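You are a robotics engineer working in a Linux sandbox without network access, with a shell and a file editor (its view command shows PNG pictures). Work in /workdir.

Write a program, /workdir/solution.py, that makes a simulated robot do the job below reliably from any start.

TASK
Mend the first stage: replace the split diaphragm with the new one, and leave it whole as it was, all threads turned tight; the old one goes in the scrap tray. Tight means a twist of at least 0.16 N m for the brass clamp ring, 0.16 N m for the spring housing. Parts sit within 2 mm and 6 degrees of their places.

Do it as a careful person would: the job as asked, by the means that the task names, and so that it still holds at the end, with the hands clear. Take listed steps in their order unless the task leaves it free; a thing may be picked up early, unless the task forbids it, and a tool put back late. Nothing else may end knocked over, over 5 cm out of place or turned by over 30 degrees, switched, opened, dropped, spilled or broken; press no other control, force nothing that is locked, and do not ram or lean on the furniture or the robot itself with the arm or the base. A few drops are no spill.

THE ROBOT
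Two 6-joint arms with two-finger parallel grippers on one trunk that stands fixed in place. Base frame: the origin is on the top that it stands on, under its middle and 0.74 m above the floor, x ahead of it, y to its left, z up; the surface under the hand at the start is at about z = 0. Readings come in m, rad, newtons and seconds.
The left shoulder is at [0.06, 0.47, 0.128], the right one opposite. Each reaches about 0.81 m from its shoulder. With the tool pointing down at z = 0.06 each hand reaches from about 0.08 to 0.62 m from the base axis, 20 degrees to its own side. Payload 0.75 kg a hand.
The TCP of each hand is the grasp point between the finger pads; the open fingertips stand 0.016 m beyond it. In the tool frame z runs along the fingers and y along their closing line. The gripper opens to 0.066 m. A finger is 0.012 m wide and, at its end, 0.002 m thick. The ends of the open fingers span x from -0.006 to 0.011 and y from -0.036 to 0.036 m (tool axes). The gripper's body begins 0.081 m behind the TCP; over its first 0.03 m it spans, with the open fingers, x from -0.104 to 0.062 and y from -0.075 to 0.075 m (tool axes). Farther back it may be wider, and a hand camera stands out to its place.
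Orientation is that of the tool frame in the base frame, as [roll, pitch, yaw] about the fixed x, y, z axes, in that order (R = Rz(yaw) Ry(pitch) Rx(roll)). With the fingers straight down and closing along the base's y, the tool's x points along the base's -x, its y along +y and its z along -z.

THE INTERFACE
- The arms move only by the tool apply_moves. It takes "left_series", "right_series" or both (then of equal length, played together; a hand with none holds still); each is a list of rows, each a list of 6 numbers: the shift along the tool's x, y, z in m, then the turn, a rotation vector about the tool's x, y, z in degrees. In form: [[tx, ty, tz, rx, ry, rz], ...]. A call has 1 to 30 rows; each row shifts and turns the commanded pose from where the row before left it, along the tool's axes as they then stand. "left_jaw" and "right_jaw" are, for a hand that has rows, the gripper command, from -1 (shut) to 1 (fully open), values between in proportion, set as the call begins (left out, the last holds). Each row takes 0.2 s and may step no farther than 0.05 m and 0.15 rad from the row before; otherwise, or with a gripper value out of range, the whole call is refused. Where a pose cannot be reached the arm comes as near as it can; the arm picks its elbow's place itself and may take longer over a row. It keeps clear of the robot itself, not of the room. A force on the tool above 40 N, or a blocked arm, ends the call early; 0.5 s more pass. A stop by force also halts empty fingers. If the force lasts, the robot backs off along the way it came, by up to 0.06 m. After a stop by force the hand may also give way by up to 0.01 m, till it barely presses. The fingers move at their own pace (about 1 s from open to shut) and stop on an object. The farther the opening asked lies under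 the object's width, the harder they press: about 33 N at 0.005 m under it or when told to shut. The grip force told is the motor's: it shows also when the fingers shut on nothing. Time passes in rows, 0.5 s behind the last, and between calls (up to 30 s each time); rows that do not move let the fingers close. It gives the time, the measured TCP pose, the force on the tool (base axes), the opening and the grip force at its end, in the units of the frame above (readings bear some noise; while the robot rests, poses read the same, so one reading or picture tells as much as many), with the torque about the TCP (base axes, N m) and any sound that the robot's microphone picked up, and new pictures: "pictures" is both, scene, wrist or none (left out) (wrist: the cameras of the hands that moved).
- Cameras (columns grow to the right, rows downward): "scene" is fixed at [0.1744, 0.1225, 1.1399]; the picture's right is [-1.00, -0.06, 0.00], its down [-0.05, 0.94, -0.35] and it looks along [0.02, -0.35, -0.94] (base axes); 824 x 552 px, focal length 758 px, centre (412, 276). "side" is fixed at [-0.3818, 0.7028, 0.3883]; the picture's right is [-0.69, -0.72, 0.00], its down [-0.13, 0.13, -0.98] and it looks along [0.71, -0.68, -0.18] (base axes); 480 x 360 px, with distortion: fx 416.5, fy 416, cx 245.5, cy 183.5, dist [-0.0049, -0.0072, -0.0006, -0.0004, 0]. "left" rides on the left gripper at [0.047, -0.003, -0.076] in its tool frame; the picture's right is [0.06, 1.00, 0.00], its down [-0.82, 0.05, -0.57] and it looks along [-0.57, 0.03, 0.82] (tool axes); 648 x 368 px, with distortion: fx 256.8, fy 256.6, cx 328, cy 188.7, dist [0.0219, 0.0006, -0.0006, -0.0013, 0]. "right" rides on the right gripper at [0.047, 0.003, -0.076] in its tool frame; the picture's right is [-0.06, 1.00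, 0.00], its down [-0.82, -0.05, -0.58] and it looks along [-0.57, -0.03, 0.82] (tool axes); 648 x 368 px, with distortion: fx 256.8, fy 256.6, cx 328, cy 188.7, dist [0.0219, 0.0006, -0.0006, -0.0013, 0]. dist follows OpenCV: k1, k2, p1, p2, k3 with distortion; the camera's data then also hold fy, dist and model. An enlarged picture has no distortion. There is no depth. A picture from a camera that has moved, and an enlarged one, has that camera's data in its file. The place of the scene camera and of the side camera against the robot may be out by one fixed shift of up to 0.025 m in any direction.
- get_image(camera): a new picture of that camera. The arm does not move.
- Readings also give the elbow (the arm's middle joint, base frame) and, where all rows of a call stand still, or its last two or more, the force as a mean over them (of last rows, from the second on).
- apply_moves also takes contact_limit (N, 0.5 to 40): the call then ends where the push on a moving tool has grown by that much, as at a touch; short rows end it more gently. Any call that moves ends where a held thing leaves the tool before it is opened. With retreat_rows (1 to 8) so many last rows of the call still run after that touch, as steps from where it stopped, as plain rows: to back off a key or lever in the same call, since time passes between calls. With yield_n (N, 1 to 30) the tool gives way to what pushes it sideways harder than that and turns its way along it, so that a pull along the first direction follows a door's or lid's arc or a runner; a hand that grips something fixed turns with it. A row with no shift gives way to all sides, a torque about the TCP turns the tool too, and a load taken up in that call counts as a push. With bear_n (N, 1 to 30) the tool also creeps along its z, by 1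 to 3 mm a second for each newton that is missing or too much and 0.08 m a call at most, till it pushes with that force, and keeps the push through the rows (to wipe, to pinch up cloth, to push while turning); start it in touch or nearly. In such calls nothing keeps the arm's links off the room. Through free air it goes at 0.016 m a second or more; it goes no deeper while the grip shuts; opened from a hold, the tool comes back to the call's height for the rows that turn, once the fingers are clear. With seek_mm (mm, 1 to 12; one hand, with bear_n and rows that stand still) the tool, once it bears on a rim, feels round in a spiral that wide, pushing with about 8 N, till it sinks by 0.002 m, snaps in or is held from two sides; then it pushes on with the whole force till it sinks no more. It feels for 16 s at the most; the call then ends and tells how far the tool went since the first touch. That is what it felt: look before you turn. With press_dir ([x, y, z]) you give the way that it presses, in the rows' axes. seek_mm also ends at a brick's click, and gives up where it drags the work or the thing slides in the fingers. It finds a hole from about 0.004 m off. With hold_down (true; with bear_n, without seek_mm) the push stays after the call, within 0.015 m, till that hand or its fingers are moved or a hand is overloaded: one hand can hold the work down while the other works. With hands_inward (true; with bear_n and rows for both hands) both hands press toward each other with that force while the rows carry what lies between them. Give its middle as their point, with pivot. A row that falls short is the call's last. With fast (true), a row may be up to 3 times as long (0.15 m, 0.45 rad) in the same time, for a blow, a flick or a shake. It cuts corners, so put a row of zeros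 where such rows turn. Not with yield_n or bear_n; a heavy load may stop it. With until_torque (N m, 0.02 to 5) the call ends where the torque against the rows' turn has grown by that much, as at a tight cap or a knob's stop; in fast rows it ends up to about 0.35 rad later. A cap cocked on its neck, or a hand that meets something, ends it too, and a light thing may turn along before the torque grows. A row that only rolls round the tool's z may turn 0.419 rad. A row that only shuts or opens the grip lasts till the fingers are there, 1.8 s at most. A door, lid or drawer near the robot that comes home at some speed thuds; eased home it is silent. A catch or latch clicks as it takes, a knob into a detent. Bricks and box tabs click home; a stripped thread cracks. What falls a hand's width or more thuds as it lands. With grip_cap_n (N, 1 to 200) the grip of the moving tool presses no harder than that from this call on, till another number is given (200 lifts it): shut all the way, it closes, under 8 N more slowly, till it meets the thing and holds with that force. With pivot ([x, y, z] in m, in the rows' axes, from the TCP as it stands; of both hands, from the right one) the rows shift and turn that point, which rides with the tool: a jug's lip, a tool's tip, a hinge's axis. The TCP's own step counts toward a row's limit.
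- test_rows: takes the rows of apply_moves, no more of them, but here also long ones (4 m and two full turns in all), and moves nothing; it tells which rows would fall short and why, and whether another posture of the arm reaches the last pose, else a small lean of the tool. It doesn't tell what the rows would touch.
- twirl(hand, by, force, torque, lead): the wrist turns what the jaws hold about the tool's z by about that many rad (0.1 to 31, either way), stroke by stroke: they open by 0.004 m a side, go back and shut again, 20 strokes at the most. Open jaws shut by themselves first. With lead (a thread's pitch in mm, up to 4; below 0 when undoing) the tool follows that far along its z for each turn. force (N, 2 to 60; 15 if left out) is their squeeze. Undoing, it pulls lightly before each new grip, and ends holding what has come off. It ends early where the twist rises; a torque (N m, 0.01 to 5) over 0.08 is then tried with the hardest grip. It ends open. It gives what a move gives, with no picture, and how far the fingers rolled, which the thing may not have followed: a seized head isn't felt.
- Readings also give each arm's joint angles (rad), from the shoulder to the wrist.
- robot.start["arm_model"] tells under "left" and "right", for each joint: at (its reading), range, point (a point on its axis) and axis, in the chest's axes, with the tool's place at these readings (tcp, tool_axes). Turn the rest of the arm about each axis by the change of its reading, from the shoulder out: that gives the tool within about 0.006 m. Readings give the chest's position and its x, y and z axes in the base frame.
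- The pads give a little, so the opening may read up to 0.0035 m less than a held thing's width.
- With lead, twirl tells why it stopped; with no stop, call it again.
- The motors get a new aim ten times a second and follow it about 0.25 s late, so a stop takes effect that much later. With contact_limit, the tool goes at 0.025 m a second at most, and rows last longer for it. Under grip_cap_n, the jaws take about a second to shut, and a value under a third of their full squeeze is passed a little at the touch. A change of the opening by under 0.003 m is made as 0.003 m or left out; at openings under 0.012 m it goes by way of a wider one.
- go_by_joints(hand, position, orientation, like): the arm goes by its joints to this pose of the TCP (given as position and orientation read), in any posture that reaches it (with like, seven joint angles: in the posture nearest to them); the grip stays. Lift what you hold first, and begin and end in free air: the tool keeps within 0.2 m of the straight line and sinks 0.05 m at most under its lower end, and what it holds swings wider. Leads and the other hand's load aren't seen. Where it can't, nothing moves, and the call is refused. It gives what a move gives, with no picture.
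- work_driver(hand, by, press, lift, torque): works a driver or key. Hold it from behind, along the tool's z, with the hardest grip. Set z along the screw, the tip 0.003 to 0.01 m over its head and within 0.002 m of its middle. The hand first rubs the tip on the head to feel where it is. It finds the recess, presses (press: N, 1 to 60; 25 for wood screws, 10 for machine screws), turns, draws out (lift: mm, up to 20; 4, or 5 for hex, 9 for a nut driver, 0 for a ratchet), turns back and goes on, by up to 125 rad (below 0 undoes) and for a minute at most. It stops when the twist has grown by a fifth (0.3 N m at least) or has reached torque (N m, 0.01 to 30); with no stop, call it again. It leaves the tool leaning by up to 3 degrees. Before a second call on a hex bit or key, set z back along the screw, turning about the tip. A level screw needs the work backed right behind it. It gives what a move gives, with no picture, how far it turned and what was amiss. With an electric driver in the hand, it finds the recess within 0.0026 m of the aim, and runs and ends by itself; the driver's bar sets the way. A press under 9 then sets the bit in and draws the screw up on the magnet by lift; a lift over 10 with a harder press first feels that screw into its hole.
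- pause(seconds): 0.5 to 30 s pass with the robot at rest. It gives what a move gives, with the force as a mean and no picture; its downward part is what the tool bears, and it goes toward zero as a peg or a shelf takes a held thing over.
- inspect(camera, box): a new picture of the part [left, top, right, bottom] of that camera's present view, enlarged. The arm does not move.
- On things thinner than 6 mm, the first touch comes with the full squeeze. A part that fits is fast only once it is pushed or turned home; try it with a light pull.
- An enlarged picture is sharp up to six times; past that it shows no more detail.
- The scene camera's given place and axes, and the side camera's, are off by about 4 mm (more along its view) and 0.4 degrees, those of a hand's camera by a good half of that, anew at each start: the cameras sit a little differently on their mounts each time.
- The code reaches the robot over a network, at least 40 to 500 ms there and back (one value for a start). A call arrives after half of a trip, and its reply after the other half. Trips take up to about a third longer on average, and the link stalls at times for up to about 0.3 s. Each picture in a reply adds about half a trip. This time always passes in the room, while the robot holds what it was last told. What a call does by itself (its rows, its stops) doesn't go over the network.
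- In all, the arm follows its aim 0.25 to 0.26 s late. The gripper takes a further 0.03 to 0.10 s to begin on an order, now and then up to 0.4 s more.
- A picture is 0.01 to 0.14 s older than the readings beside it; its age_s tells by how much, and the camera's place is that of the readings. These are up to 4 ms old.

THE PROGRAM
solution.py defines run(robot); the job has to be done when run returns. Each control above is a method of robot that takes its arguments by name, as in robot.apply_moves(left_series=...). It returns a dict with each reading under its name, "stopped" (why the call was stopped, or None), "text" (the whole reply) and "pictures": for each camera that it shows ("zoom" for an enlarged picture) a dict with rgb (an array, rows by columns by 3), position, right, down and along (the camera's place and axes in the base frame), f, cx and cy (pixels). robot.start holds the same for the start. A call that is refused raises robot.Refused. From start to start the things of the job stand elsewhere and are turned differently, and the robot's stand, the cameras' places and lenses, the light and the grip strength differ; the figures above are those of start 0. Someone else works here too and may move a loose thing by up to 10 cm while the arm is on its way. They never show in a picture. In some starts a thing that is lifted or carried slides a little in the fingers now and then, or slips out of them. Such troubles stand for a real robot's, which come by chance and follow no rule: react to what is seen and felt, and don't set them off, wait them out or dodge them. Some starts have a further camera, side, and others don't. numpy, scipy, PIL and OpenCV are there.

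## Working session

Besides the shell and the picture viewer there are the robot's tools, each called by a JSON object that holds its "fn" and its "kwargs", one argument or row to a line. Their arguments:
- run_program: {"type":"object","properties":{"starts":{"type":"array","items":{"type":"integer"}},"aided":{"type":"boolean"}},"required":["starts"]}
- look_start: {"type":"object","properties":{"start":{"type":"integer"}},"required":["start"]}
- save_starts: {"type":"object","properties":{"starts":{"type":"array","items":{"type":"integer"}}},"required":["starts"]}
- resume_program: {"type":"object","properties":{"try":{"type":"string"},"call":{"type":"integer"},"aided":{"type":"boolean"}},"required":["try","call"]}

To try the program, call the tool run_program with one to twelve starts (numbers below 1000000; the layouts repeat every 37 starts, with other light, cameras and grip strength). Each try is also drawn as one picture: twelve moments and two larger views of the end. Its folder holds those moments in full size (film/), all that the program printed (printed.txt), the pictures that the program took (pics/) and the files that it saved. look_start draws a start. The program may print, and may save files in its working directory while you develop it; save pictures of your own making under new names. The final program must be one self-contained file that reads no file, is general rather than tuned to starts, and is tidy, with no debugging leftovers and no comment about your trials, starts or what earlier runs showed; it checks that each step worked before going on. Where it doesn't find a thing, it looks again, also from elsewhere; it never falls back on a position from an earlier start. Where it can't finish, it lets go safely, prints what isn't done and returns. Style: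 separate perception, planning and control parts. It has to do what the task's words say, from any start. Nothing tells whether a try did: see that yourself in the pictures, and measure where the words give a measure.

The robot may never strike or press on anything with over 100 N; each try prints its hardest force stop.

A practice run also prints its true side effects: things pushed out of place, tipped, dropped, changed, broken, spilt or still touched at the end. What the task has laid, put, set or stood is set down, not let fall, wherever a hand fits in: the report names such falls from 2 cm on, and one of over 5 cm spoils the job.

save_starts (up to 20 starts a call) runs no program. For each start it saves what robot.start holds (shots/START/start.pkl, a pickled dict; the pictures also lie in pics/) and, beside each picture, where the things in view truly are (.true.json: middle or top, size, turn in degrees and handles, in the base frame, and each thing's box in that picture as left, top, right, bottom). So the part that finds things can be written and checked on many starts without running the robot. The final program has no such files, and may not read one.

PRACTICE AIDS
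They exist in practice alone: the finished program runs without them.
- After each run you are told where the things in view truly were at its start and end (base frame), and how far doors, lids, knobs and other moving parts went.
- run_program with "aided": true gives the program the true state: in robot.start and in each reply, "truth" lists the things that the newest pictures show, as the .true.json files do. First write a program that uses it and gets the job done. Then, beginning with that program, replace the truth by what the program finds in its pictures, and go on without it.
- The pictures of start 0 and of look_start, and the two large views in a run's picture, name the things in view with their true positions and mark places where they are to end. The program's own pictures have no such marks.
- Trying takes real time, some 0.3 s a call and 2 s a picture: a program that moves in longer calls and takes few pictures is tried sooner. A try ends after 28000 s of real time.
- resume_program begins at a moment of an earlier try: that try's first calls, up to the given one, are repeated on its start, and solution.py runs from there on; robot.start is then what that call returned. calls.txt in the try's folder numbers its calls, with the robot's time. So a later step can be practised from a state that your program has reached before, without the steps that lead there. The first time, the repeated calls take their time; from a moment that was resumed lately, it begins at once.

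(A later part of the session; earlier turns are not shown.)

```bash
cd /workdir && cat src/e_job.py
```

```text
# =============================================================================
# The job
# =============================================================================

TRIES = 6                 # for each step
SURE = 0.45               # share of a part's edges that have to be seen
TWIST = 0.35              # N m beyond the wrist's friction: the thread is then at its stop
WRIST_STIFFNESS = 10.0    # N m / rad
TCP = np.zeros(3)
LOOSELY = (2 * MM, 2 * MM, 1 * MM)


class Job:
    def __init__(self, robot):
        self.arm = Arm(robot)
        self.bench = Bench(self.arm.chain.points[0])
        self.held = self.point = None   # the part in the hand, and its underside's middle in the tool frame

    # ---- looking for things ----

    def look_round(self, near, reach=None):
        """Pictures of the table round a place, each with the point that it is aimed at."""
        for place, lean, aim in lookouts(near):
            self.go_over(place, TCP, 0.0, lean=lean)
            yield self.arm.look(aim + lattice(reach, reach) * [0.6, 1.0, 1.0] if reach else None), aim

    def survey(self):
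        """Find the holder and the tray, learn the arm's errors on the way and choose where to park the parts."""
        arm, bench, rig = self.arm, self.bench, self.arm.rig
        rig.errors = np.zeros(13)
        for view, aim in self.look_round(np.r_[bench.shoulder + [0.19, 0.14], 0.0]):
            bench.holder = spot_plate(view, aim, 0.2)
            if bench.holder is not None:
                break
        else:
            raise Trouble("the first stage is not to be seen")
        bench.holder, _ = calibrate(rig, bench.holder, [view], spans=(0.08, 0.05, 0.03, 0.015))
        views = [arm.look(bench.holder_outline())]
        bench.holder, share = calibrate(rig, bench.holder, views)
        for yaw, back, height in ((-1.7, 0.10, 0.2), (1.7, 0.04, 0.2), (0.0, 0.025, 0.175)):
            if share < 0.35:
                raise Trouble("the pictures of the holder do not agree")
            arm.travel(at_height(bench.holder, height) - back * about_z(yaw)[:, 0], yaw, UPRIGHT)
            views.append(arm.look(bench.holder_outline()))
            bench.holder, share = calibrate(rig, bench.holder, views, spans=(0.06, 0.03, 0.015, 0.008))
        arm.travel([at_height(bench.holder[:2] + [-0.03, 0.05], 0.185), [0.21, bench.holder[1] + 0.2, 0.17]],
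                   0.0, (0.3, 0.0))
        fingers = arm.look(arm.where() + np.array([[10, -40, 16], [-4, 40, 16]]) * MM @ arm.axes.T)
        bench.holder, share = calibrate(rig, bench.holder, views, fingers, spans=(0.03, 0.015, 0.008))
        if share < 0.7:
            raise Trouble("the pictures of the holder do not agree")
        self.find_tray()
        for order in (PARKING_ORDER, PARKING_ORDER[::-1]):
            bench.spots = {OLD_DIAPHRAGM: bench.spots[OLD_DIAPHRAGM]}
            if all(self.choose_spot(part) for part in order):
                return
        raise Trouble("there is no room to put the parts down")

    def find_tray(self):
        bench = self.bench
        for view, aim in self.look_round(bench.holder + [0.0, 0.2, 0.0] if bench.tray is None else bench.tray):
            tray = spot_tray(view, aim, 0.15)
            if tray is not None:
                bench.tray = tray
                bench.spots[OLD_DIAPHRAGM] = at_height(tray, TRAY_FLOOR) - [0.01, 0.0, 0.0]
                return
        raise Trouble("the scrap tray is not to be seen")

    def check_holder(self):
        """Make sure of the holder's place from over it; if it has gone, find it before starting anew."""
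        bench = self.bench
        holder, count = follow_holder(self.arm.look(bench.holder_outline()), bench.holder)
        if count >= 25:
            bench.holder = holder
            return
        for view, aim in self.look_round(bench.holder):
            holder = spot_plate(view, aim, 0.15)
            if holder is not None:
                bench.holder = follow_holder(view, holder)[0]
                break
        raise Trouble("the holder was not where it had been")

    def search(self, part):
        """How a loose part seems to be, as (form, place, tilt), beginning with where it was last."""
        arm, bench = self.arm, self.bench
        last = bench.places.get(part)
        if last is not None:
            yield part, last, LEVEL
        for view, aim in self.look_round(bench.holder - [0.0, 0.17, 0.0] if last is None else last, 0.13):
            for guesses in spot_lying_housing(view, aim, 0.15) if part is HOUSING else []:
                close = arm.look(LYING_HOUSING.outline(guesses[0][0]))
                found = fit_best(close, LYING_SHAPE, guesses, reach=10 * MM, doubt=0.9 * MM, sway=0.05)
                if found.share > SURE + 0.05:
                    yield LYING_HOUSING, found.place, found.tilt
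            if part is NEW_DIAPHRAGM:
                places = [spot_blue_disc(view, at_height(aim, z), 0.15) for z in (BOARD_TOP, 0.0)]
            else:
                places = spot_standing(view, part.shape, bench.standing_places(part, aim, 0.13))
            for place in places:
                found = place is not None and self.sight(part, place)
                if found:
                    yield part, found.place, LEVEL

    def choose_spot(self, part):
        """Settle where a part is to be put down; tells whether there is such a spot."""
        bench = self.bench
        for spot in bench.parking_spots(part):
            if self.arm.can_reach(spot + part.hold * UP, bench.usual_yaw(spot), margin=8 * MM):
                bench.spots[part] = spot
                return True
        return False

    def spot_for(self, part):
        if part not in self.bench.spots:
            self.find_tray()
        if part not in self.bench.spots and not self.choose_spot(part):
            raise Trouble("there is no room to put it down")
        return self.bench.spots[part]

    # ---- measuring from close by ----

    def sight(self, part, place, **doubts):
        """The part as it is seen near a place, or None."""
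        found = fit_shape(self.arm.look(part.outline(place)), part.shape, place, **doubts)
        return found if found.share > SURE else None

    def sight_on_body(self, part, **doubts):
        bench = self.bench
        self.check_holder()
        others = [(BODY_SHAPE, at_height(bench.axis, 0.0))]
        others += [(other.shape, at_height(bench.axis, other.seat)) for other in bench.stack[:-1]]
        place = at_height(bench.axis, bench.height_of(part))
        return (self.sight(part, place, others=others, **doubts)
                or self.sight(part, place + 5 * MM * UP, others=others, doubt=2.5 * MM, sway=0.15))

    def sight_in_hand(self):
        """See how the part hangs in the fingers; returns the hand's lean that would set it upright."""
        arm, part = self.arm, self.held
        place, closing = arm.where(self.point), arm.axes[:2, 1]
        guesses = [(place + higher * UP, arm.tilt + slant * closing)
                   for higher in (1.5 * MM, -6 * MM) for slant in (0.0, -0.14, 0.14)]
        found = fit_best(arm.look(part.outline(place)), part.shape, guesses, doubt=2.5 * MM, sway=0.06)
        if found.share < SURE:
            self.put_away()
            raise Trouble("it was not to be made out between the fingers")
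        self.point = arm.in_tool(found.place)
        slant = (found.tilt - arm.tilt) @ closing
        return (-slant, 0.0) if abs(slant) > 0.035 else UPRIGHT

    def locate(self, part):
        """Bring the open hand over a part, wherever that is, and return its form and its exact place."""
        arm, bench = self.arm, self.bench
        if part in bench.stack:
            self.hover(part, at_height(bench.axis, bench.top - part.height + 3 * MM), bench.usual_yaw(bench.axis))
            found = self.sight_on_body(part)
            if found:
                height = bench.height_of(part)
                return part, found.place if found.place[2] > height + 1.5 * MM else at_height(found.place, height)
            bench.stack.remove(part)
            bench.places[part] = at_height(bench.axis, 0.0)
        for form, place, tilt in self.search(part):
            holds = bench.holds_for(part, form, place, tilt)
            hold = next((hold for hold in holds if arm.can_reach(place + form.hold * UP, *hold)), None)
            if hold:
                self.hover(form, place, *hold)
                found = self.sight(form, place, reach=8 * MM, tilt=tilt)
                if found:
                    bench.places[part] = found.place
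                    return form, found.place
        raise Trouble("it is nowhere to be found within reach")

    # ---- handling ----

    def go_over(self, place, point, yaw, **options):
        """Carry a point of the tool high over everything, then down to the place."""
        arm = self.arm
        high = (self.bench.top if self.held else HOUSING_TOP) + 20 * MM + max(FINGERTIP - point[2], 0.0)
        now = arm.where(point)
        if norm(now[:2] - place[:2]) < 0.03 and abs(yaw - arm.yaw) < 0.3:
            return arm.travel(place, yaw, point=point, **options)
        if now[2] < high - 5 * MM:
            arm.travel(at_height(now, high), point=point, rest=0)
        arm.travel([at_height(place, max(high, place[2])), place], yaw, point=point, **options)

    def hover(self, part, place, yaw, lean=UPRIGHT):
        """Open fingers just over a part."""
        self.go_over(place + (part.height + 12 * MM) * UP, part.tips, yaw, lean=lean,
                     opening=FULL_OPENING, grip_cap_n=part.squeeze)

    def grip(self, part, place, again=False):
        """Close the fingers on a part; again tells that they are round it already."""
        arm, goal = self.arm, place + part.hold * UP
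        fixed = part in self.bench.stack and not again
        leeway = np.array([0.7 * MM if part.thread else 1.2 * MM, 0.7 * MM if fixed else 1.2 * MM,
                           max(1.5 * MM if again else 1.0 * MM, part.hold / 6)])
        for attempt in range(3):
            if attempt or not again:
                arm.travel(goal + 8 * MM * UP, point=part.tips, pace=0.02, opening=part.width + 14 * MM)
            if arm.approach(goal, part.tips, leeway):
                break
        else:
            raise Trouble("the hand does not come to rest where it should")
        point = arm.in_tool(place) * [1.0, 0.0, 1.0]
        if part.thread:
            arm.relax(opening=0.0)
        arm.shut(part.width)
        self.held, self.point = part, point

    def let_go(self):
        """Leave the part where it is, and the open fingers over it."""
        arm, part = self.arm, self.held
        arm.relax()
        arm.set_jaws(part.width + 14 * MM)
        self.held = None
        arm.lift(part.height - part.hold + 12 * MM)
        arm.set_jaws(FULL_OPENING)

    def pick(self, part):
        arm, bench = self.arm, self.bench
        form, place = self.locate(part)
        self.grip(form, place)
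        self.held, on_body = part, part in bench.stack
        if on_body and part.thread:
            self.unscrew()
        if on_body:
            bench.stack.remove(part)
            bench.undone = 0.0
        bench.places.pop(part, None)
        start = arm.where(self.point)
        arm.lift(12 * MM, pace=0.004)
        if on_body:
            arm.travel(at_height(start, part.below + 15 * MM), point=self.point, pace=0.015)
        elif form is part and arm.lean == UPRIGHT:
            bench.spots.setdefault(part, place)
        else:
            self.put_away()
            raise Trouble("it first had to be stood where the upright hand can take it")

    def set_down(self, place):
        arm, bench, part = self.arm, self.bench, self.held
        self.go_over(place + 25 * MM * UP, self.point, bench.usual_yaw(place), lean=UPRIGHT)
        arm.travel(place + 5 * MM * UP, lean=self.sight_in_hand(), point=self.point, pace=0.01)
        touches = arm.press(arm.where(self.point) - 12 * MM * UP, self.point, LOOSELY)
        if not touches or arm.where(self.point)[2] > place[2] + 3 * MM:
            bench.spots.pop(part, None)
            raise Trouble("it does not come to stand where it was to")
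        bench.places[part] = arm.where(self.point)
        self.let_go()
        if not self.sight(part, bench.places[part]):
            raise Trouble("it has not stayed where it was put")

    def park(self):
        self.set_down(self.spot_for(self.held))

    # ---- the threads ----

    def turn_part(self, angle, **options):
        """Turn the held part along its thread; tells whether the twist has stopped it."""
        before = self.arm.roll_angle
        stopped = self.arm.roll(angle, -LEAD * angle, **options)
        self.bench.undone -= self.arm.roll_angle - before
        return stopped

    def regrip(self, roll_angle):
        """Let go of the threaded part, turn the wrist back and take the part anew."""
        arm, part = self.arm, self.held
        place = at_height(arm.where(self.point), self.bench.height_of(part))
        arm.relax(opening=part.width + 12 * MM)
        self.held = None
        arm.roll(roll_angle - arm.roll_angle)
        if norm(arm.tilt) > 0.018:
            arm.travel([place + (part.hold + over) * UP for over in (7 * MM, 4 * MM)], lean=UPRIGHT, point=part.tips)
        found = self.sight(part, place, reach=3 * MM) or self.sight(part, place, doubt=2 * MM)
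        if not found:
            raise Trouble("it is not to be seen on its thread")
        self.grip(part, found.place, again=True)

    def comes_off(self):
        """Try the held part with a light pull."""
        arm = self.arm
        before = arm.where(self.point)[2]
        arm.lift(3 * MM, free=False, rest=2)
        if arm.where(self.point)[2] - before > 2.4 * MM:
            return True
        arm.lift(before - arm.where(self.point)[2], free=False)
        return False

    def unscrew(self):
        self.turn_part(-0.3, pace=0.06)
        for _ in range(9):
            self.turn_part(-ROLL_LIMIT - self.arm.roll_angle, until_torque=0.3)
            if self.bench.undone > self.held.full_turn + 0.3 and self.comes_off():
                return
            self.regrip(ROLL_LIMIT)
        raise Trouble("it does not come off its thread")

    def screw(self):
        """Run the part down its thread under a light push, more slowly near the end, and tighten it."""
        arm, bench = self.arm, self.bench
        bench.undone, idle = self.held.full_turn, []
        for _ in range(24):
            if arm.roll_angle > ROLL_LIMIT - 0.1:
                self.regrip(-ROLL_LIMIT)
                arm.lift(-1 * MM, free=False, rest=0)
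            pace = 0.2 if bench.undone > 8.0 else 0.1
            stopped = self.turn_part(min(ROLL_LIMIT - arm.roll_angle, 29 * pace), pace=pace, until_torque=0.15)
            friction = np.median(idle) if idle else 0.1
            if (stopped or arm.twist > friction + 0.12) and self.tighten(friction):
                if bench.undone > 3.0:
                    raise Trouble("it sticks on its thread")
                bench.undone = 0.0
                return
            if bench.undone < -10.0:
                break
            idle += [] if stopped else [arm.twist]
        bench.undone = self.held.full_turn
        raise Trouble("it does not get tight")

    def tighten(self, friction):
        """Turn on in small steps up to the thread's stop; returns False if the twist does not keep up."""
        arm, twist = self.arm, 0.0
        for count in range(30):
            if arm.roll_angle > ROLL_LIMIT:
                self.regrip(0.0)
            self.turn_part((TWIST + 0.2 - np.clip(twist, 0.0, TWIST)) / WRIST_STIFFNESS)
            twist = arm.twist - friction
            if twist > TWIST or (count > 4 and twist < 0.05):
                break
        return twist > TWIST

    # ---- putting a part in ----

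    def lower_in(self):
        """Lower the held part into its place.  If it catches, aim anew, then press firmly, then try a little aside."""
        arm, bench, part = self.arm, self.bench, self.held
        for inward in (0.3 * MM, 1.0 * MM, -0.6 * MM):
            self.go_over(at_height(bench.axis, part.below + 20 * MM), self.point, bench.usual_yaw(bench.axis), lean=UPRIGHT)
            self.check_holder()
            lean = self.sight_in_hand()
            if part.thread and (lean != UPRIGHT or abs(self.point[0] - part.tips[0]) > 2 * MM):
                self.park()
                raise Trouble("it had slid in the fingers")
            aim = bench.axis + inward * arm.axes[:2, 0]
            if lean != UPRIGHT or part.below > part.entry + 10 * MM:
                arm.travel([at_height(aim, part.below + 15 * MM), at_height(aim, part.entry + 15 * MM)],
                           lean=lean, point=self.point, pace=0.02)
            arm.approach(at_height(aim, part.entry + 3 * MM), self.point, np.array([0.45, 0.45, 2.5]) * MM)
            for firmly in (False, False, True):
                arm.press(at_height(aim, part.seat - 3 * MM), self.point, firmly=firmly)
                if arm.where(self.point)[2] < part.seat + part.thread + 1.5 * MM:
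                    return
                arm.ease_over(aim, self.point)
            arm.lift(part.below + 5 * MM - arm.where(self.point)[2], pace=0.006)
        raise Trouble("it does not go down to its seat")

    def seated(self, part):
        """How far a part that sits level on its seat is off the body's axis."""
        found = self.sight_on_body(part, doubt=1.5 * MM, sway=0.05)
        if not found or abs(found.place[2] - part.seat) > 1.6 * MM or norm(found.tilt) > 0.07:
            raise Trouble("it does not sit as it should")
        return found.place[:2] - self.bench.axis

    # ---- the steps ----

    def take_off(self, part):
        if not self.held:
            self.pick(part)
        self.park()

    def scrap(self, part):
        bench = self.bench
        if not self.held:
            self.pick(part)
        self.find_tray()
        self.park()
        self.find_tray()
        if not within(bench.places[part], bench.tray, TRAY_HALF - part.radius):
            raise Trouble("it is not in the tray")

    def put_on(self, part):
        bench = self.bench
        if not self.held:
            self.pick(part)
        self.lower_in()
        bench.stack.append(part)
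        self.screw() if part.thread else self.arm.ease_over(bench.axis, self.point)
        self.let_go()
        offset = self.seated(part)
        for _ in range(0 if part.thread else 2):
            if norm(offset) > 1.1 * MM:
                self.grip(part, at_height(bench.axis + offset, part.seat))
                self.arm.ease_over(bench.axis, self.point)
                self.let_go()
                offset = self.seated(part)
        if norm(offset) > 1.9 * MM:
            raise Trouble("it sits off the middle")

    def steps(self):
        """What is to be done, in its order: (words, action)."""
        return ([("find the first stage and the scrap tray", self.survey)]
                + [(f"take off the {part.name}", partial(self.take_off, part)) for part in UPPER_PARTS[::-1]]
                + [("put the split diaphragm in the scrap tray", partial(self.scrap, OLD_DIAPHRAGM))]
                + [(f"fit the {part.name}", partial(self.put_on, part)) for part in [NEW_DIAPHRAGM] + UPPER_PARTS])

    # ---- when something goes wrong ----

    def attempt(self, words, action):
        """Do one step, trying anew from wherever a trouble has left things; tells whether it worked."""
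        for _ in range(TRIES):
            try:
                action()
                return True
            except Trouble as trouble:
                print(f"Trying to {words}: {trouble}.")
                with suppress(Trouble):
                    self.recover()
        return False

    def recover(self):
        """Free the hand and raise it.  It keeps hold of a part that it carries."""
        arm, bench, part = self.arm, self.bench, self.held
        if part and part not in bench.stack and not arm.gripped:
            if arm.opening > 3 * MM:
                return self.put_away()
            if norm(arm.where()[:2] - bench.axis) < 20 * MM:
                bench.stack.append(part)
                bench.undone = part.full_turn
            else:
                bench.places[part] = at_height(arm.where(self.point), 0.0)
            self.held = None
        if self.held in bench.stack or not self.held:
            self.held = None
            arm.relax(opening=arm.opening + 14 * MM)
        self.rise()

    def rise(self):
        arm = self.arm
        arm.relax()
        arm.lift(max(self.bench.top + 0.05 - arm.where()[2], 0.01))

    def put_away(self):
        """Feel the way down to a free spot with a part that may hang anyhow, and leave it there."""
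        arm, bench, part = self.arm, self.bench, self.held
        self.rise()
        spot, longest = self.spot_for(part), part.tips + (part.hold + part.height) * UP
        self.go_over(spot + 10 * MM * UP, longest, bench.usual_yaw(spot), lean=UPRIGHT)
        arm.press(spot + 2 * MM * UP, part.tips, LOOSELY)
        bench.places[part] = spot
        self.let_go()

    def withdraw(self):
        """End with the hand empty and clear of everything."""
        with suppress(Trouble):
            if self.held:
                self.put_away()
            self.rise()
            self.arm.lift(0.06)


def run(robot):
    job = Job(robot)
    steps = job.steps()
    while steps and job.attempt(*steps[0]):
        steps.pop(0)
    job.withdraw()
    print("Not done: " + "; ".join(words for words, _ in steps) + "." if steps else "The first stage is mended.")
```

```bash
cd /workdir && cat src/z_dev.py e28.py e20.py e22.py mk.sh o.sh sub.py
```

```text
import pickle, contextlib, traceback, base64, zlib, sys, io
np.set_printoptions(precision=3, suppress=True, linewidth=200)
STATE=None
PARTS={p.name:p for p in [OLD_DIAPHRAGM,NEW_DIAPHRAGM]+UPPER_PARTS}
NAMES={'split diaphragm':['split diaphragm'],'new diaphragm':['new diaphragm'],'thrust ring':['white thrust ring'],'clamp ring':['brass clamp ring'],'spring pad':['black spring pad'],'spring with its guide':['main spring','red spring guide'],'spring housing':['spring housing']}
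def chain_names():
    f=sys._getframe(2); out=[]
    while f:
        n=f.f_code.co_name
        if n in('main','go_on','run','attempt'): break
        if not n.startswith(('_','<')) and n not in('g','shift','wrapped','turn_part'): out.append(n)
        f=f.f_back
    return '.'.join(out[::-1][-3:])
class Log:
    def __init__(self, robot):
        self._r=robot; self.start=robot.start; self.Refused=robot.Refused; self.log=[('start',{},self._strip(robot.start))]; self.n=0; self.truth={}; self._tr(robot.start); self.job=None; self.pending=None; self.fits=[]
    def _tr(self,r):
        for t in r.get('truth',[]) or []:
            o=self.truth.get(t['name']); self.truth[t['name']]=t
            if o and 'centre' in t and t['name'] not in sum(NAMES.values(),[]) and (norm(np.array(o['centre'])-t['centre'])>0.0025 or abs(o.get('yaw',0)-t.get('yaw',0))>3): print(f"!! #{self.n} MOVED {t['name']} {o['centre']} {o.get('yaw')} -> {t['centre']} {t.get('yaw')}")
    def _strip(self,r):
        d={k:v for k,v in r.items() if k!='pictures'}
        d['pictures']={c:{k:v for k,v in p.items() if k!='rgb'} for c,p in (r.get('pictures') or {}).items()}
        return d
    def __getattr__(self,name):
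        f=getattr(self._r,name)
        def g(**k):
            r=f(**k); self.n+=1; self._tr(r)
            d=self._strip(r); d['by']=chain_names()
            if self.job is not None: d['rig']=self.job.arm.rig.errors.copy()
            self.log.append((name,k,d))
            for c,p in (r.get('pictures') or {}).items(): cv2.imwrite(f'c{self.n:03d}_{c}.png',p['rgb'][:,:,::-1])
            if name=='apply_moves' and self.job is not None:
                a=self.job.arm; a._note(r); tell(self.job,d['by'])
            return r
        return g
    def save(self): pickle.dump(self.log,open('log.pkl','wb')); pickle.dump(self.fits,open('fits.pkl','wb'))
def extra(r):
    return ' | '.join(l for l in r['text'].split('\n') if not l.startswith(('left_','right_','chest','time_s','right joints','truth')))[:300]
def tell(job,tag):
    a=job.arm; r=a.reading; rv=np.degrees(turn_vector(a.axes@pointing_down(a.yaw).T)); point=job.point if job.held else (0,0,FINGERTIP)
    print(f"#{a.robot.n} {tag} t={r['time_s']:.0f} {'p' if job.held else 'tips'}={(a.where(point)*1e3).round(1)} tilt={rv[:2].round(1)} j6={a.joints[5]:.2f} F={[round(f) for f in r['right_contact_force']]} Tz={r['right_torque'][2]} w={r['right_gripper_width']*1e3:.1f} {extra(r)}")
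def truth_of(r,names):
    now={t['name']:t for t in r.log[-1][2].get('truth',[])}
    return ' ; '.join(f"{n.split()[0]} {[round(v*1e3) for v in now[n]['centre'][:2]+now[n]['foot_top_z'][:1]]} y{now[n]['yaw']:.0f} t{now[n]['tilt']}" for n in names if n in now)
LOG=None
def spy(name,show):
    f=globals()[name]
    def wrapped(*a,**k):
        out=f(*a,**k); show(out,*a,**k); return out
    globals()[name]=wrapped
def show_fit(f,view,shape,guess,**k):
    fr=sys._getframe(2); part=None
    while fr and part is None: part=fr.f_locals.get('part'); fr=fr.f_back
    by=chain_names()
    LOG.fits.append(dict(n=LOG.n,part=part.name,by=by,guess=guess,k={a:b for a,b in k.items() if a!='others'},place=f.place,tilt=f.tilt,share=f.share,holder=LOG.job.bench.holder,stack=[p.name for p in LOG.job.bench.stack]))
    print(f"  #{LOG.n} fit {by} {part.name[:12]} d={((f.place-guess)*1e3).round(1)} at {(f.place*1e3).round(1)} tilt={np.degrees(f.tilt).round(1)} share={f.share:.2f} | {truth_of(LOG,NAMES[part.name]+['first stage body'])}")
spy('fit_shape',show_fit)
spy('follow_holder',lambda o,*a,**k: print(f'  #{LOG.n} holder {(o[0][:2]*1e3).round(1)} {o[0][2]:.3f} n={o[1]}'))
spy('calibrate',lambda o,rig,*a,**k: print(f'  #{LOG.n} calibrate {(o[0][:2]*1e3).round(1)} share={o[1]:.2f} {(rig.errors*1e3).round(1)}'))
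spy('spot_outline',lambda o,*a,**k: print(f'  #{LOG.n} outline {[p.round(3).tolist() for p in o]} | '+truth_of(LOG,['scrap tray','first stage body','spring housing'])))
spy('spot_blue_disc',lambda o,*a,**k: print(f'  #{LOG.n} blue {o}'))
class Pk(pickle.Pickler):
    def persistent_id(self,o): return o.name if isinstance(o,Part) else None
class Un(pickle.Unpickler):
    def persistent_load(self,n): return PARTS[n]
def MARK(job,what,**k):
    a=job.arm; r=a.robot
    d=dict(job={n:v for n,v in vars(job).items() if n not in('arm','bench')},bench=vars(job.bench),arm={n:v for n,v in vars(a).items() if n not in('robot','chain','rig')},errors=a.rig.errors,start=r.log[0][2],n=r.n,stage=job.stage,what=what,k=k,truth=r.truth)
    d['arm']['reading']=r._strip(a.reading)
    with open(f'state_{r.n:03d}.pkl','wb') as f: Pk(f).dump(d)
    print(f'== mark {r.n} {what} stage {job.stage}')
def restore(r):
    d=Un(io.BytesIO(zlib.decompress(base64.b64decode(STATE)))).load()
    s=dict(d['start']); s['pictures']={'right':dict(s['pictures']['right'],rgb=np.zeros((368,648,3),np.uint8))}
    r.start=s; r.log=[('start',{},d['start'])]+[('old',{},{})]*d['n']; r.n=d['n']; r.truth=d['truth']
    job=Job(r); vars(job).update(d['job']); vars(job.bench).update(d['bench']); vars(job.arm).update(d['arm']); job.arm.rig.errors=d['errors']; r.job=job
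    return job,d
def go_on(job,first,last=99):
    for i,(words,action) in enumerate(job.steps()):
        if first<=i<=last:
            job.stage=i; MARK(job,'stage')
            if not job.attempt(words,action): print('GAVE UP',words); MARK(job,'gaveup'); break
    else: print('ALL DONE')
    job.withdraw(); job.arm.robot.get_image(camera='scene')
_recover=Job.recover
def recover(job):
    MARK(job,'trouble'); _recover(job)
Job.recover=recover
spy('spot_standing',lambda o,*a,**k: print(f'  #{LOG.n} standing {[(p*1e3).round().tolist() for p in o]}'))
def run(robot):
    global LOG
    with open('out.txt','w',buffering=1) as f, contextlib.redirect_stdout(f):
        r=LOG=Log(robot)
        try: main(r)
        except Exception:
            traceback.print_exc(file=f)
            with contextlib.suppress(Exception): MARK(r.job,'failed'); r.get_image(camera='right'); print([t for t in r.log[-1][2].get('truth',[]) if t['name'] in sum(NAMES.values(),[])])
        finally: r.save()
def tru(r,part):
    r.get_image(camera='scene'); r.get_image(camera='right'); t=r.truth[NAMES[part.name][0]]; return t['centre'],t['tilt']
def topple(job,rng,box):
    arm,bench=job.arm,job.bench
    job.pick(HOUSING)
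    while True:
        p=np.array([rng.uniform(*box[0]),rng.uniform(*box[1]),0.075]); yaw=rng.uniform(-1.0,2.4); lean=(rng.choice([-.8,.8]),0.0)
        pts=p+hand_points(0.05)@pointing_down(yaw,lean).T
        if np.all(pts[:,2]>bench.ground(pts,bench.obstacles(HOUSING)+[Obstacle(bench.holder,*FITTINGS)],0.01)+0.005) and arm.can_reach(p,yaw,lean): break
    job.go_over(p,HOUSING.tips,yaw,lean=lean); arm.set_jaws(FULL_OPENING); job.held=None; arm.lift(0.1); job.arm.robot.pause(seconds=4)
    bench.places[HOUSING]=at_height(p,0.0)
def shove(job,rng,part):
    arm,bench=job.arm,job.bench; home=bench.places[part]
    for k in range(300):
        p=np.array([rng.uniform(.07,.16),rng.uniform(-.3,.02),0.0])
        if norm(p-home)>0.12 or any(norm(p[:2]-o.place[:2])<o.radius+part.radius+0.012 for o in bench.obstacles(part)): continue
        if arm.can_reach(p+part.hold*UP,bench.usual_yaw(p)): continue
        there=next((h for h in bench.holds_for(part,part,p,LEVEL) if arm.can_reach(p+part.hold*UP,*h)),None)
        here=there and next((h for h in bench.holds_for(part,part,home,LEVEL) if h[1]==there[1] and arm.can_reach(home+part.hold*UP,*h)),None)
        if here: break
    else: print('>> no shove'); return False
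    print('>> shove',p,there,here)
    job.hover(part,home,*here); job.grip(part,job.sight(part,home).place); arm.lift(0.012,pace=0.004)
    job.go_over(p+0.01*UP,job.point,there[0],lean=there[1]); arm.press(p-0.004*UP,job.point,LOOSELY); job.let_go(); job.go_over(np.array([0.25,-0.2,0.2]),TCP,0.5,lean=UPRIGHT)
    return True
def again(job,part,tag):
    r=job.arm.robot; before=tru(r,part); n=r.n; MARK(job,'again',part=part)
    ok=job.attempt(tag,partial(job.take_off,part)); print('>>',tag,part.name,n,before,'->',ok,r.n-n,tru(r,part)); return ok
def main(r):
    job=Job(r); r.job=job; job.stage=0; arm=job.arm; bench=job.bench
    seed=int(abs(r.start['right_position'][0])*1e4+abs(r.start['right_position'][2])*1e5); rng=np.random.default_rng(seed)
    job.survey(); job.stage=1; job.take_off(HOUSING)
    if seed%3:
        for k in range(3):
            topple(job,rng,((.12,.22),(-.22,.02)))
            if not again(job,HOUSING,'topple'): return
    else:
        for part in (HOUSING,SPRING,PAD):
            if part is not HOUSING: job.take_off(part)
            if shove(job,rng,part) and not again(job,part,'shoved'): return
def main(r):
    job=Job(r); r.job=job; go_on(job,0)
def main(r):
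    job,d=restore(r); go_on(job,d['stage'])
#!/bin/bash
# mk.sh eNN.py [runs/xxx/state_NNN.pkl]
cat src/[a-e]_*.py src/z_dev.py $1 > solution.py
if [ -n "$2" ]; then python3 -c "
import base64,zlib,sys
print('STATE=%r'%base64.b64encode(zlib.compress(open('$2','rb').read())).decode())" >> solution.py; fi
python3 -c "import ast;ast.parse(open('solution.py').read())"
#!/bin/bash
d=${D:-$(ls -td runs/*/ | head -1)}; echo $d; grep -v "^  File\|^    " $d/out.txt | sed 's/stopped in row/STOP row/; s/(right hand)//; s/; the commanded pose.*//' | cut -c1-${W:-165}
def sub(path,a,b,cnt=1):
    s=open(path).read(); assert a in s,(path,a); open(path,'w').write(s.replace(a,b,cnt))
def between(path,a,b,new):
    s=open(path).read(); i=s.index(a); j=s.index(b,i+1); open(path,'w').write(s[:i]+new+s[j:])
```

```bash
cd /workdir && D=runs/032_start0 W=210 ./o.sh | awk '/again/{f=1} f' | head -90
```

```text
== mark 85 again stage 1
#99 hover.go_over.travel t=128 tips=[ 126.2 -163.1   79.2] tilt=[-13.    7.1] j6=0.26 F=[0, 2, 5] Tz=0.03 w=65.8 
  #100 fit pick.locate.sight spring housi d=[-0.8 -6.9  0.8] at [ 126.9 -170.8    0.8] tilt=[-0.1 -0.2] share=0.05 | spring [173, -216, -14] y-141 t105 ; first [272, -318, 0] y-114 t0
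#101 look_round.go_over.travel t=129 tips=[ 126.8 -163.2  163. ] tilt=[-12.8   6.9] j6=0.29 F=[0, -1, -6] Tz=0.02 w=65.8 
#102 look_round.go_over.travel t=132 tips=[ 261.3 -163.8  248.8] tilt=[ 0.4 32.9] j6=0.92 F=[-10, -9, -8] Tz=-0.17 w=65.8 
  #103 outline [[0.169, -0.212, 5.58]] | scrap [303, -118, 0] y-102 t0 ; first [272, -318, 0] y-114 t0 ; spring [173, -216, -14] y-141 t105
  #104 fit locate.search.fit_best spring housi d=[5.4 3.9 0.1] at [ 194.6 -225.1   17.1] tilt=[72.6 72.3] share=0.44 | spring [173, -216, -14] y-141 t105 ; first [272, -318, 0] y-114 t0
  #104 fit locate.search.fit_best spring housi d=[ 1.4 -2.4  0.5] at [ 191.7 -230.    17.5] tilt=[66.7 78.7] share=0.36 | spring [173, -216, -14] y-141 t105 ; first [272, -318, 0] y-114 t0
  #104 fit locate.search.fit_best spring housi d=[2.8 1.  0.6] at [ 190.7 -229.4   17.6] tilt=[73.  71.6] share=0.56 | spring [173, -216, -14] y-141 t105 ; first [272, -318, 0] y-114 t0
  #104 fit locate.search.fit_best spring housi d=[ 3.  -2.8  0.4] at [ 194.3 -228.9   17.4] tilt=[54.3 83.1] share=0.31 | spring [173, -216, -14] y-141 t105 ; first [272, -318, 0] y-114 t0
  #104 fit locate.search.fit_best spring housi d=[4.1 1.9 0.6] at [ 190.7 -229.7   17.6] tilt=[74.2 70.5] share=0.56 | spring [173, -216, -14] y-141 t105 ; first [272, -318, 0] y-114 t0
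  #104 fit locate.search.fit_best spring housi d=[5.1 0.1 0.4] at [ 197.3 -224.4   17.4] tilt=[49.6 87.1] share=0.29 | spring [173, -216, -14] y-141 t105 ; first [272, -318, 0] y-114 t0
  #104 fit locate.search.fit_best spring housi d=[ 5.8  2.  -0.3] at [ 191.1 -230.8   16.7] tilt=[79.9 66.6] share=0.40 | spring [173, -216, -14] y-141 t105 ; first [272, -318, 0] y-114 t0
#106 hover.go_over.travel t=139 tips=[ 188.2 -228.6   68.6] tilt=[-10.1 -10.2] j6=-0.95 F=[0, 2, 5] Tz=-0.06 w=65.8 
  #107 fit pick.locate.sight spring housi d=[-0.2 -1.2  1.3] at [ 190.5 -230.6   18.9] tilt=[73.8 72. ] share=0.64 | spring [173, -216, -14] y-141 t105 ; first [272, -318, 0] y-114 t0
#108 pick.grip.travel t=141 tips=[ 187.6 -228.    21.5] tilt=[-10.5  -9.9] j6=-0.90 F=[0, 3, 4] Tz=-0.08 w=46.7 
#109 grip.approach.step t=142 tips=[ 188.4 -228.3   19.2] tilt=[-10.5  -9.8] j6=-0.90 F=[0, 2, 4] Tz=-0.14 w=46.7 
#110 grip.approach.step t=143 tips=[ 188.5 -228.2   15.8] tilt=[-10.5  -9.8] j6=-0.89 F=[1, 3, 4] Tz=-0.1 w=46.7 
#111 grip.approach.step t=144 tips=[ 188.5 -227.9   13.6] tilt=[-10.6  -9.8] j6=-0.89 F=[1, 0, 5] Tz=-0.08 w=46.7 
#112 grip.shut.set_jaws t=146 tips=[ 188.2 -229.    12.2] tilt=[-10.6  -9.8] j6=-0.89 F=[1, -3, 2] Tz=0.08 w=33.1 
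#113 take_off.pick.lift t=147 p=[ 190.1 -231.2   29.7] tilt=[-10.2 -10.2] j6=-0.90 F=[0, -1, 0] Tz=0.02 w=27.8 STOP row 4 : the held thing left the tool
#114 take_off.pick.lift t=148 p=[ 190.1 -231.2   29.7] tilt=[-10.2 -10.2] j6=-0.91 F=[0, -2, 0] Tz=0.04 w=27.8 
Trying to topple: it slipped out of the fingers.
== mark 114 trouble stage 1
#115 put_away.rise.relax t=149 p=[ 189.2 -231.3   29.2] tilt=[-10.2  -9.8] j6=-0.91 F=[-1, 0, -3] Tz=-0.02 w=27.8 
#116 put_away.rise.lift t=151 p=[ 187.  -229.3   70.3] tilt=[-9.2 -9.6] j6=-0.96 F=[1, 2, 1] Tz=-0.05 w=5.5 STOP row 3 : the held thing left the tool
#117 set_down.go_over.travel t=152 p=[ 185.1 -227.6  163.3] tilt=[-9.  -9.6] j6=-1.03 F=[0, -1, -6] Tz=0.02 w=0.0 
#118 set_down.go_over.travel t=156 p=[178.8 -70.7  23.4] tilt=[-0.6 -0.1] j6=0.03 F=[0, 2, 5] Tz=-0.03 w=0.0 
  #119 fit set_down.sight_in_hand.fit_best spring housi d=[ -8.  -19.5   5.3] at [170.8 -90.2  30.2] tilt=[-0.4 -0.8] share=0.09 | spring [169, -218, -16] y-141 t105 ; first [272, -318, 0] y-114 t0
  #119 fit set_down.sight_in_hand.fit_best spring housi d=[2.6 0.6 1.2] at [181.4 -70.1  26.1] tilt=[ 5.7 -3.8] share=0.11 | spring [169, -218, -16] y-141 t105 ; first [272, -318, 0] y-114 t0
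  #119 fit set_down.sight_in_hand.fit_best spring housi d=[-4.6 -7.8  0. ] at [174.2 -78.5  24.9] tilt=[-8.2  2.2] share=0.05 | spring [169, -218, -16] y-141 t105 ; first [272, -318, 0] y-114 t0
  #119 fit set_down.sight_in_hand.fit_best spring housi d=[-7.6  7.1  0. ] at [171.2 -63.6  17.4] tilt=[-0.6 -0.1] share=0.05 | spring [169, -218, -16] y-141 t105 ; first [272, -318, 0] y-114 t0
  #119 fit set_down.sight_in_hand.fit_best spring housi d=[-5.5 -1.1 -0.2] at [173.3 -71.8  17.3] tilt=[ 7.3 -0.7] share=0.16 | spring [169, -218, -16] y-141 t105 ; first [272, -318, 0] y-114 t0
  #119 fit set_down.sight_in_hand.fit_best spring housi d=[-5.8 -6.   0. ] at [173.  -76.7  17.4] tilt=[-8.2  2.2] share=0.05 | spring [169, -218, -16] y-141 t105 ; first [272, -318, 0] y-114 t0
#120 put_away.rise.relax t=158 p=[178.8 -71.4  22.8] tilt=[-0.7 -0. ] j6=0.03 F=[-2, -6, -2] Tz=0.0 w=0.0 
#121 put_away.rise.lift t=161 p=[179.1 -70.6 174.2] tilt=[-1.1  0.2] j6=0.02 F=[-1, -2, -7] Tz=-0.03 w=0.0 
#122 put_away.go_over.travel t=162 p=[179.6 -72.7 101.9] tilt=[ 0.2 -0. ] j6=0.03 F=[0, 3, 4] Tz=0.03 w=0.0 
#123 put_away.press.step t=163 p=[179.1 -74.1  98.5] tilt=[0.1 0. ] j6=0.03 F=[1, 3, 4] Tz=0.0 w=0.0 
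#124 put_away.press.step t=164 p=[179.7 -73.7  96.3] tilt=[-0.  0.] j6=0.03 F=[0, -1, 3] Tz=0.05 w=0.0 
#125 put_away.press.step t=166 p=[179.3 -74.1  93.4] tilt=[0.1 0.1] j6=0.04 F=[2, 3, 5] Tz=0.02 w=0.0 
#126 put_away.press.step t=167 p=[179.7 -73.7  91.7] tilt=[0.1 0.1] j6=0.04 F=[1, 2, 4] Tz=0.02 w=0.0 
#127 put_away.press.step t=168 p=[178.4 -72.7  89.3] tilt=[-0.1  0.1] j6=0.04 F=[0, 0, 4] Tz=0.03 w=0.0 
#128 put_away.press.step t=169 p=[178.5 -74.   86.1] tilt=[-0.1  0.1] j6=0.04 F=[0, 5, 3] Tz=-0.05 w=0.0 
#129 put_away.press.step t=170 p=[179.6 -73.5  85.1] tilt=[0.2 0.1] j6=0.04 F=[0, 3, 4] Tz=-0.01 w=0.0 
#130 put_away.press.step t=171 p=[179.6 -72.9  82.4] tilt=[-0.   0.1] j6=0.04 F=[0, 0, 4] Tz=0.0 w=0.0 
#131 put_away.press.step t=172 p=[179.  -74.7  79.1] tilt=[-0.1  0.1] j6=0.04 F=[2, 5, 3] Tz=0.01 w=0.0 
#132 put_away.press.step t=173 p=[179.2 -73.6  77.8] tilt=[0.2 0. ] j6=0.04 F=[2, 3, 3] Tz=0.04 w=0.0 
#133 put_away.press.step t=174 p=[179.1 -73.4  75.5] tilt=[0.1 0.1] j6=0.04 F=[1, 2, 5] Tz=0.02 w=0.0 
#134 put_away.press.step t=175 p=[179.  -72.9  73.2] tilt=[0.  0.1] j6=0.04 F=[2, 0, 3] Tz=0.03 w=0.0 
#135 put_away.press.step t=176 p=[178.7 -72.9  71.3] tilt=[-0.2  0.2] j6=0.04 F=[0, -1, 2] Tz=0.01 w=0.0 
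#136 put_away.press.step t=178 p=[178.2 -74.2  67.8] tilt=[-0.2  0.1] j6=0.04 F=[2, 5, 3] Tz=0.01 w=0.0 
#137 put_away.press.step t=179 p=[178.6 -73.   66.9] tilt=[0.2 0. ] j6=0.04 F=[0, 2, 5] Tz=-0.01 w=0.0 
#138 put_away.press.step t=180 p=[178.6 -72.7  64.8] tilt=[-0.   0.1] j6=0.04 F=[1, -1, 4] Tz=0.04 w=0.0 
#139 put_away.press.step t=181 p=[179.2 -74.8  61.9] tilt=[-0.1  0.1] j6=0.04 F=[1, 4, 4] Tz=-0.05 w=0.0 
#140 put_away.press.step t=182 p=[179.4 -73.6  60.7] tilt=[0.2 0.1] j6=0.04 F=[2, 3, 4] Tz=-0.01 w=0.0 
#141 put_away.press.step t=183 p=[179.2 -73.4  58.8] tilt=[0.1 0.1] j6=0.04 F=[2, 0, 4] Tz=0.01 w=0.0 
#142 put_away.press.step t=184 p=[179.  -73.4  56.1] tilt=[-0.1  0.2] j6=0.04 F=[0, -2, 3] Tz=-0.01 w=0.0 
#143 put_away.press.step t=185 p=[178.2 -74.9  52.4] tilt=[-0.1  0.2] j6=0.05 F=[2, 4, 5] Tz=0.0 w=0.0 
#144 put_away.press.step t=186 p=[178.8 -73.6  51.3] tilt=[0.1 0.1] j6=0.04 F=[1, 2, 5] Tz=-0.02 w=0.0 
#145 put_away.press.step t=188 p=[178.8 -73.1  48.1] tilt=[0.2 0.1] j6=0.04 F=[1, 2, 4] Tz=-0.03 w=0.0 
#146 put_away.press.step t=188 p=[178.8 -72.7  46.2] tilt=[0.2 0.1] j6=0.05 F=[0, 1, 5] Tz=0.01 w=0.0 
#147 put_away.press.step t=190 p=[179.2 -72.5  44.3] tilt=[0.2 0.1] j6=0.04 F=[0, 1, 4] Tz=-0.07 w=0.0 
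#148 put_away.press.step t=191 p=[178.2 -74.7  40.8] tilt=[-0.1  0.1] j6=0.05 F=[2, 4, 4] Tz=-0.04 w=0.0 
#149 put_away.press.step t=192 p=[178.3 -74.1  38.8] tilt=[0.1 0.1] j6=0.05 F=[0, 2, 4] Tz=-0.07 w=0.0 
#150 put_away.press.step t=193 p=[178.8 -74.   36.5] tilt=[ 0.1 -0. ] j6=0.05 F=[0, 2, 4] Tz=-0.08 w=0.0 
#151 put_away.press.step t=194 p=[179.1 -73.8  33.7] tilt=[0. 0.] j6=0.05 F=[-1, 1, 4] Tz=-0.02 w=0.0 
#152 put_away.press.step t=195 p=[179.3 -73.1  31.5] tilt=[ 0.1 -0. ] j6=0.05 F=[0, 3, 4] Tz=-0.03 w=0.0 
#153 put_away.press.step t=196 p=[179.5 -73.2  29.9] tilt=[ 0.1 -0. ] j6=0.05 F=[0, 2, 4] Tz=0.0 w=0.0 
#154 put_away.press.step t=197 p=[179.5 -73.   27.3] tilt=[-0.  0.] j6=0.05 F=[1, 1, 3] Tz=-0.03 w=0.0 
#155 put_away.press.step t=198 p=[179.5 -73.   25.2] tilt=[-0.2  0.1] j6=0.05 F=[0, -1, 3] Tz=-0.02 w=0.0 
#156 put_away.press.step t=199 p=[178.1 -75.   21.7] tilt=[-0.2  0.1] j6=0.05 F=[2, 4, 3] Tz=-0.02 w=0.0 
#157 put_away.press.step t=200 p=[178.2 -74.6  20.1] tilt=[ 0.1 -0. ] j6=0.05 F=[2, 3, 3] Tz=-0.02 w=0.0 
#158 put_away.press.step t=201 p=[178.2 -74.4  17.7] tilt=[ 0.2 -0.1] j6=0.05 F=[1, 3, 4] Tz=-0.01 w=0.0 
#159 put_away.press.step t=202 p=[178.1 -74.7  14.3] tilt=[ 0. -0.] j6=0.05 F=[1, 1, 4] Tz=-0.07 w=0.0 
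#160 put_away.press.step t=204 p=[178.5 -74.4  11.8] tilt=[ 0.2 -0.1] j6=0.05 F=[0, 4, 5] Tz=-0.05 w=0.0 
#161 put_away.press.step t=205 p=[179.1 -74.7   8.6] tilt=[ 0.1 -0.1] j6=0.05 F=[1, 3, 4] Tz=-0.06 w=0.0 
#162 put_away.press.step t=206 p=[179.  -74.8   5.7] tilt=[ 0.1 -0.1] j6=0.05 F=[1, 1, 5] Tz=0.01 w=0.0 
#163 put_away.let_go.relax t=207 p=[179.1 -74.5   5.5] tilt=[ 0.2 -0.2] j6=0.05 F=[1, 7, 0] Tz=0.05 w=0.0 
#164 put_away.let_go.set_jaws t=209 p=[179.8 -74.5   5.5] tilt=[ 0.3 -0.4] j6=0.05 F=[0, -3, -1] Tz=0.03 w=62.6 
#165 put_away.let_go.lift t=211 tips=[180.9 -72.6  68.1] tilt=[ 0.1 -0.3] j6=0.05 F=[-1, -2, -7] Tz=-0.01 w=62.6 
#166 put_away.let_go.set_jaws t=212 tips=[180.9 -72.3  68.5] tilt=[ 0.2 -0.3] j6=0.05 F=[0, -2, -7] Tz=0.04 w=66.1 
Trying to topple: it was not to be made out between the fingers.
== mark 166 trouble stage 1
#167 recover.recover.relax t=212 tips=[180.5 -72.4  69.1] tilt=[ 0.2 -0.3] j6=0.05 F=[2, 2, -1] Tz=-0.04 w=66.1 
#168 recover.rise.relax t=213 tips=[180.5 -72.3  69.2] tilt=[ 0.3 -0.4] j6=0.05 F=[0, 0, -3] Tz=-0.02 w=66.1 
#169 recover.rise.lift t=215 tips=[181.2 -71.4 172.5] tilt=[ 0.1 -0.4] j6=0.05 F=[-1, -2, -7] Tz=0.05 w=66.1 
#171 hover.go_over.travel t=217 tips=[179.8 -69.1  85.2] tilt=[ 0.6 -0.2] j6=0.03 F=[2, 3, 5] Tz=-0.03 w=66.1 
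  #172 fit pick.locate.sight spring housi d=[ 2.8 -0.7 -0. ] at [182.8 -70.7  -0. ] tilt=[0.  0.1] share=0.03 | spring [169, -218, -16] y-141 t105 ; first [272, -318, 0] y-114 t0
#173 look_round.go_over.travel t=218 tips=[179.1 -69.6 160.3] tilt=[-0.3  0.2] j6=0.03 F=[0, -2, -6] Tz=-0.01 w=66.1 
#174 look_round.go_over.travel t=222 tips=[264.9 -99.9 246. ] tilt=[-0.2 23. ] j6=1.06 F=[-10, -12, -8] Tz=-0.11 w=66.1 
```

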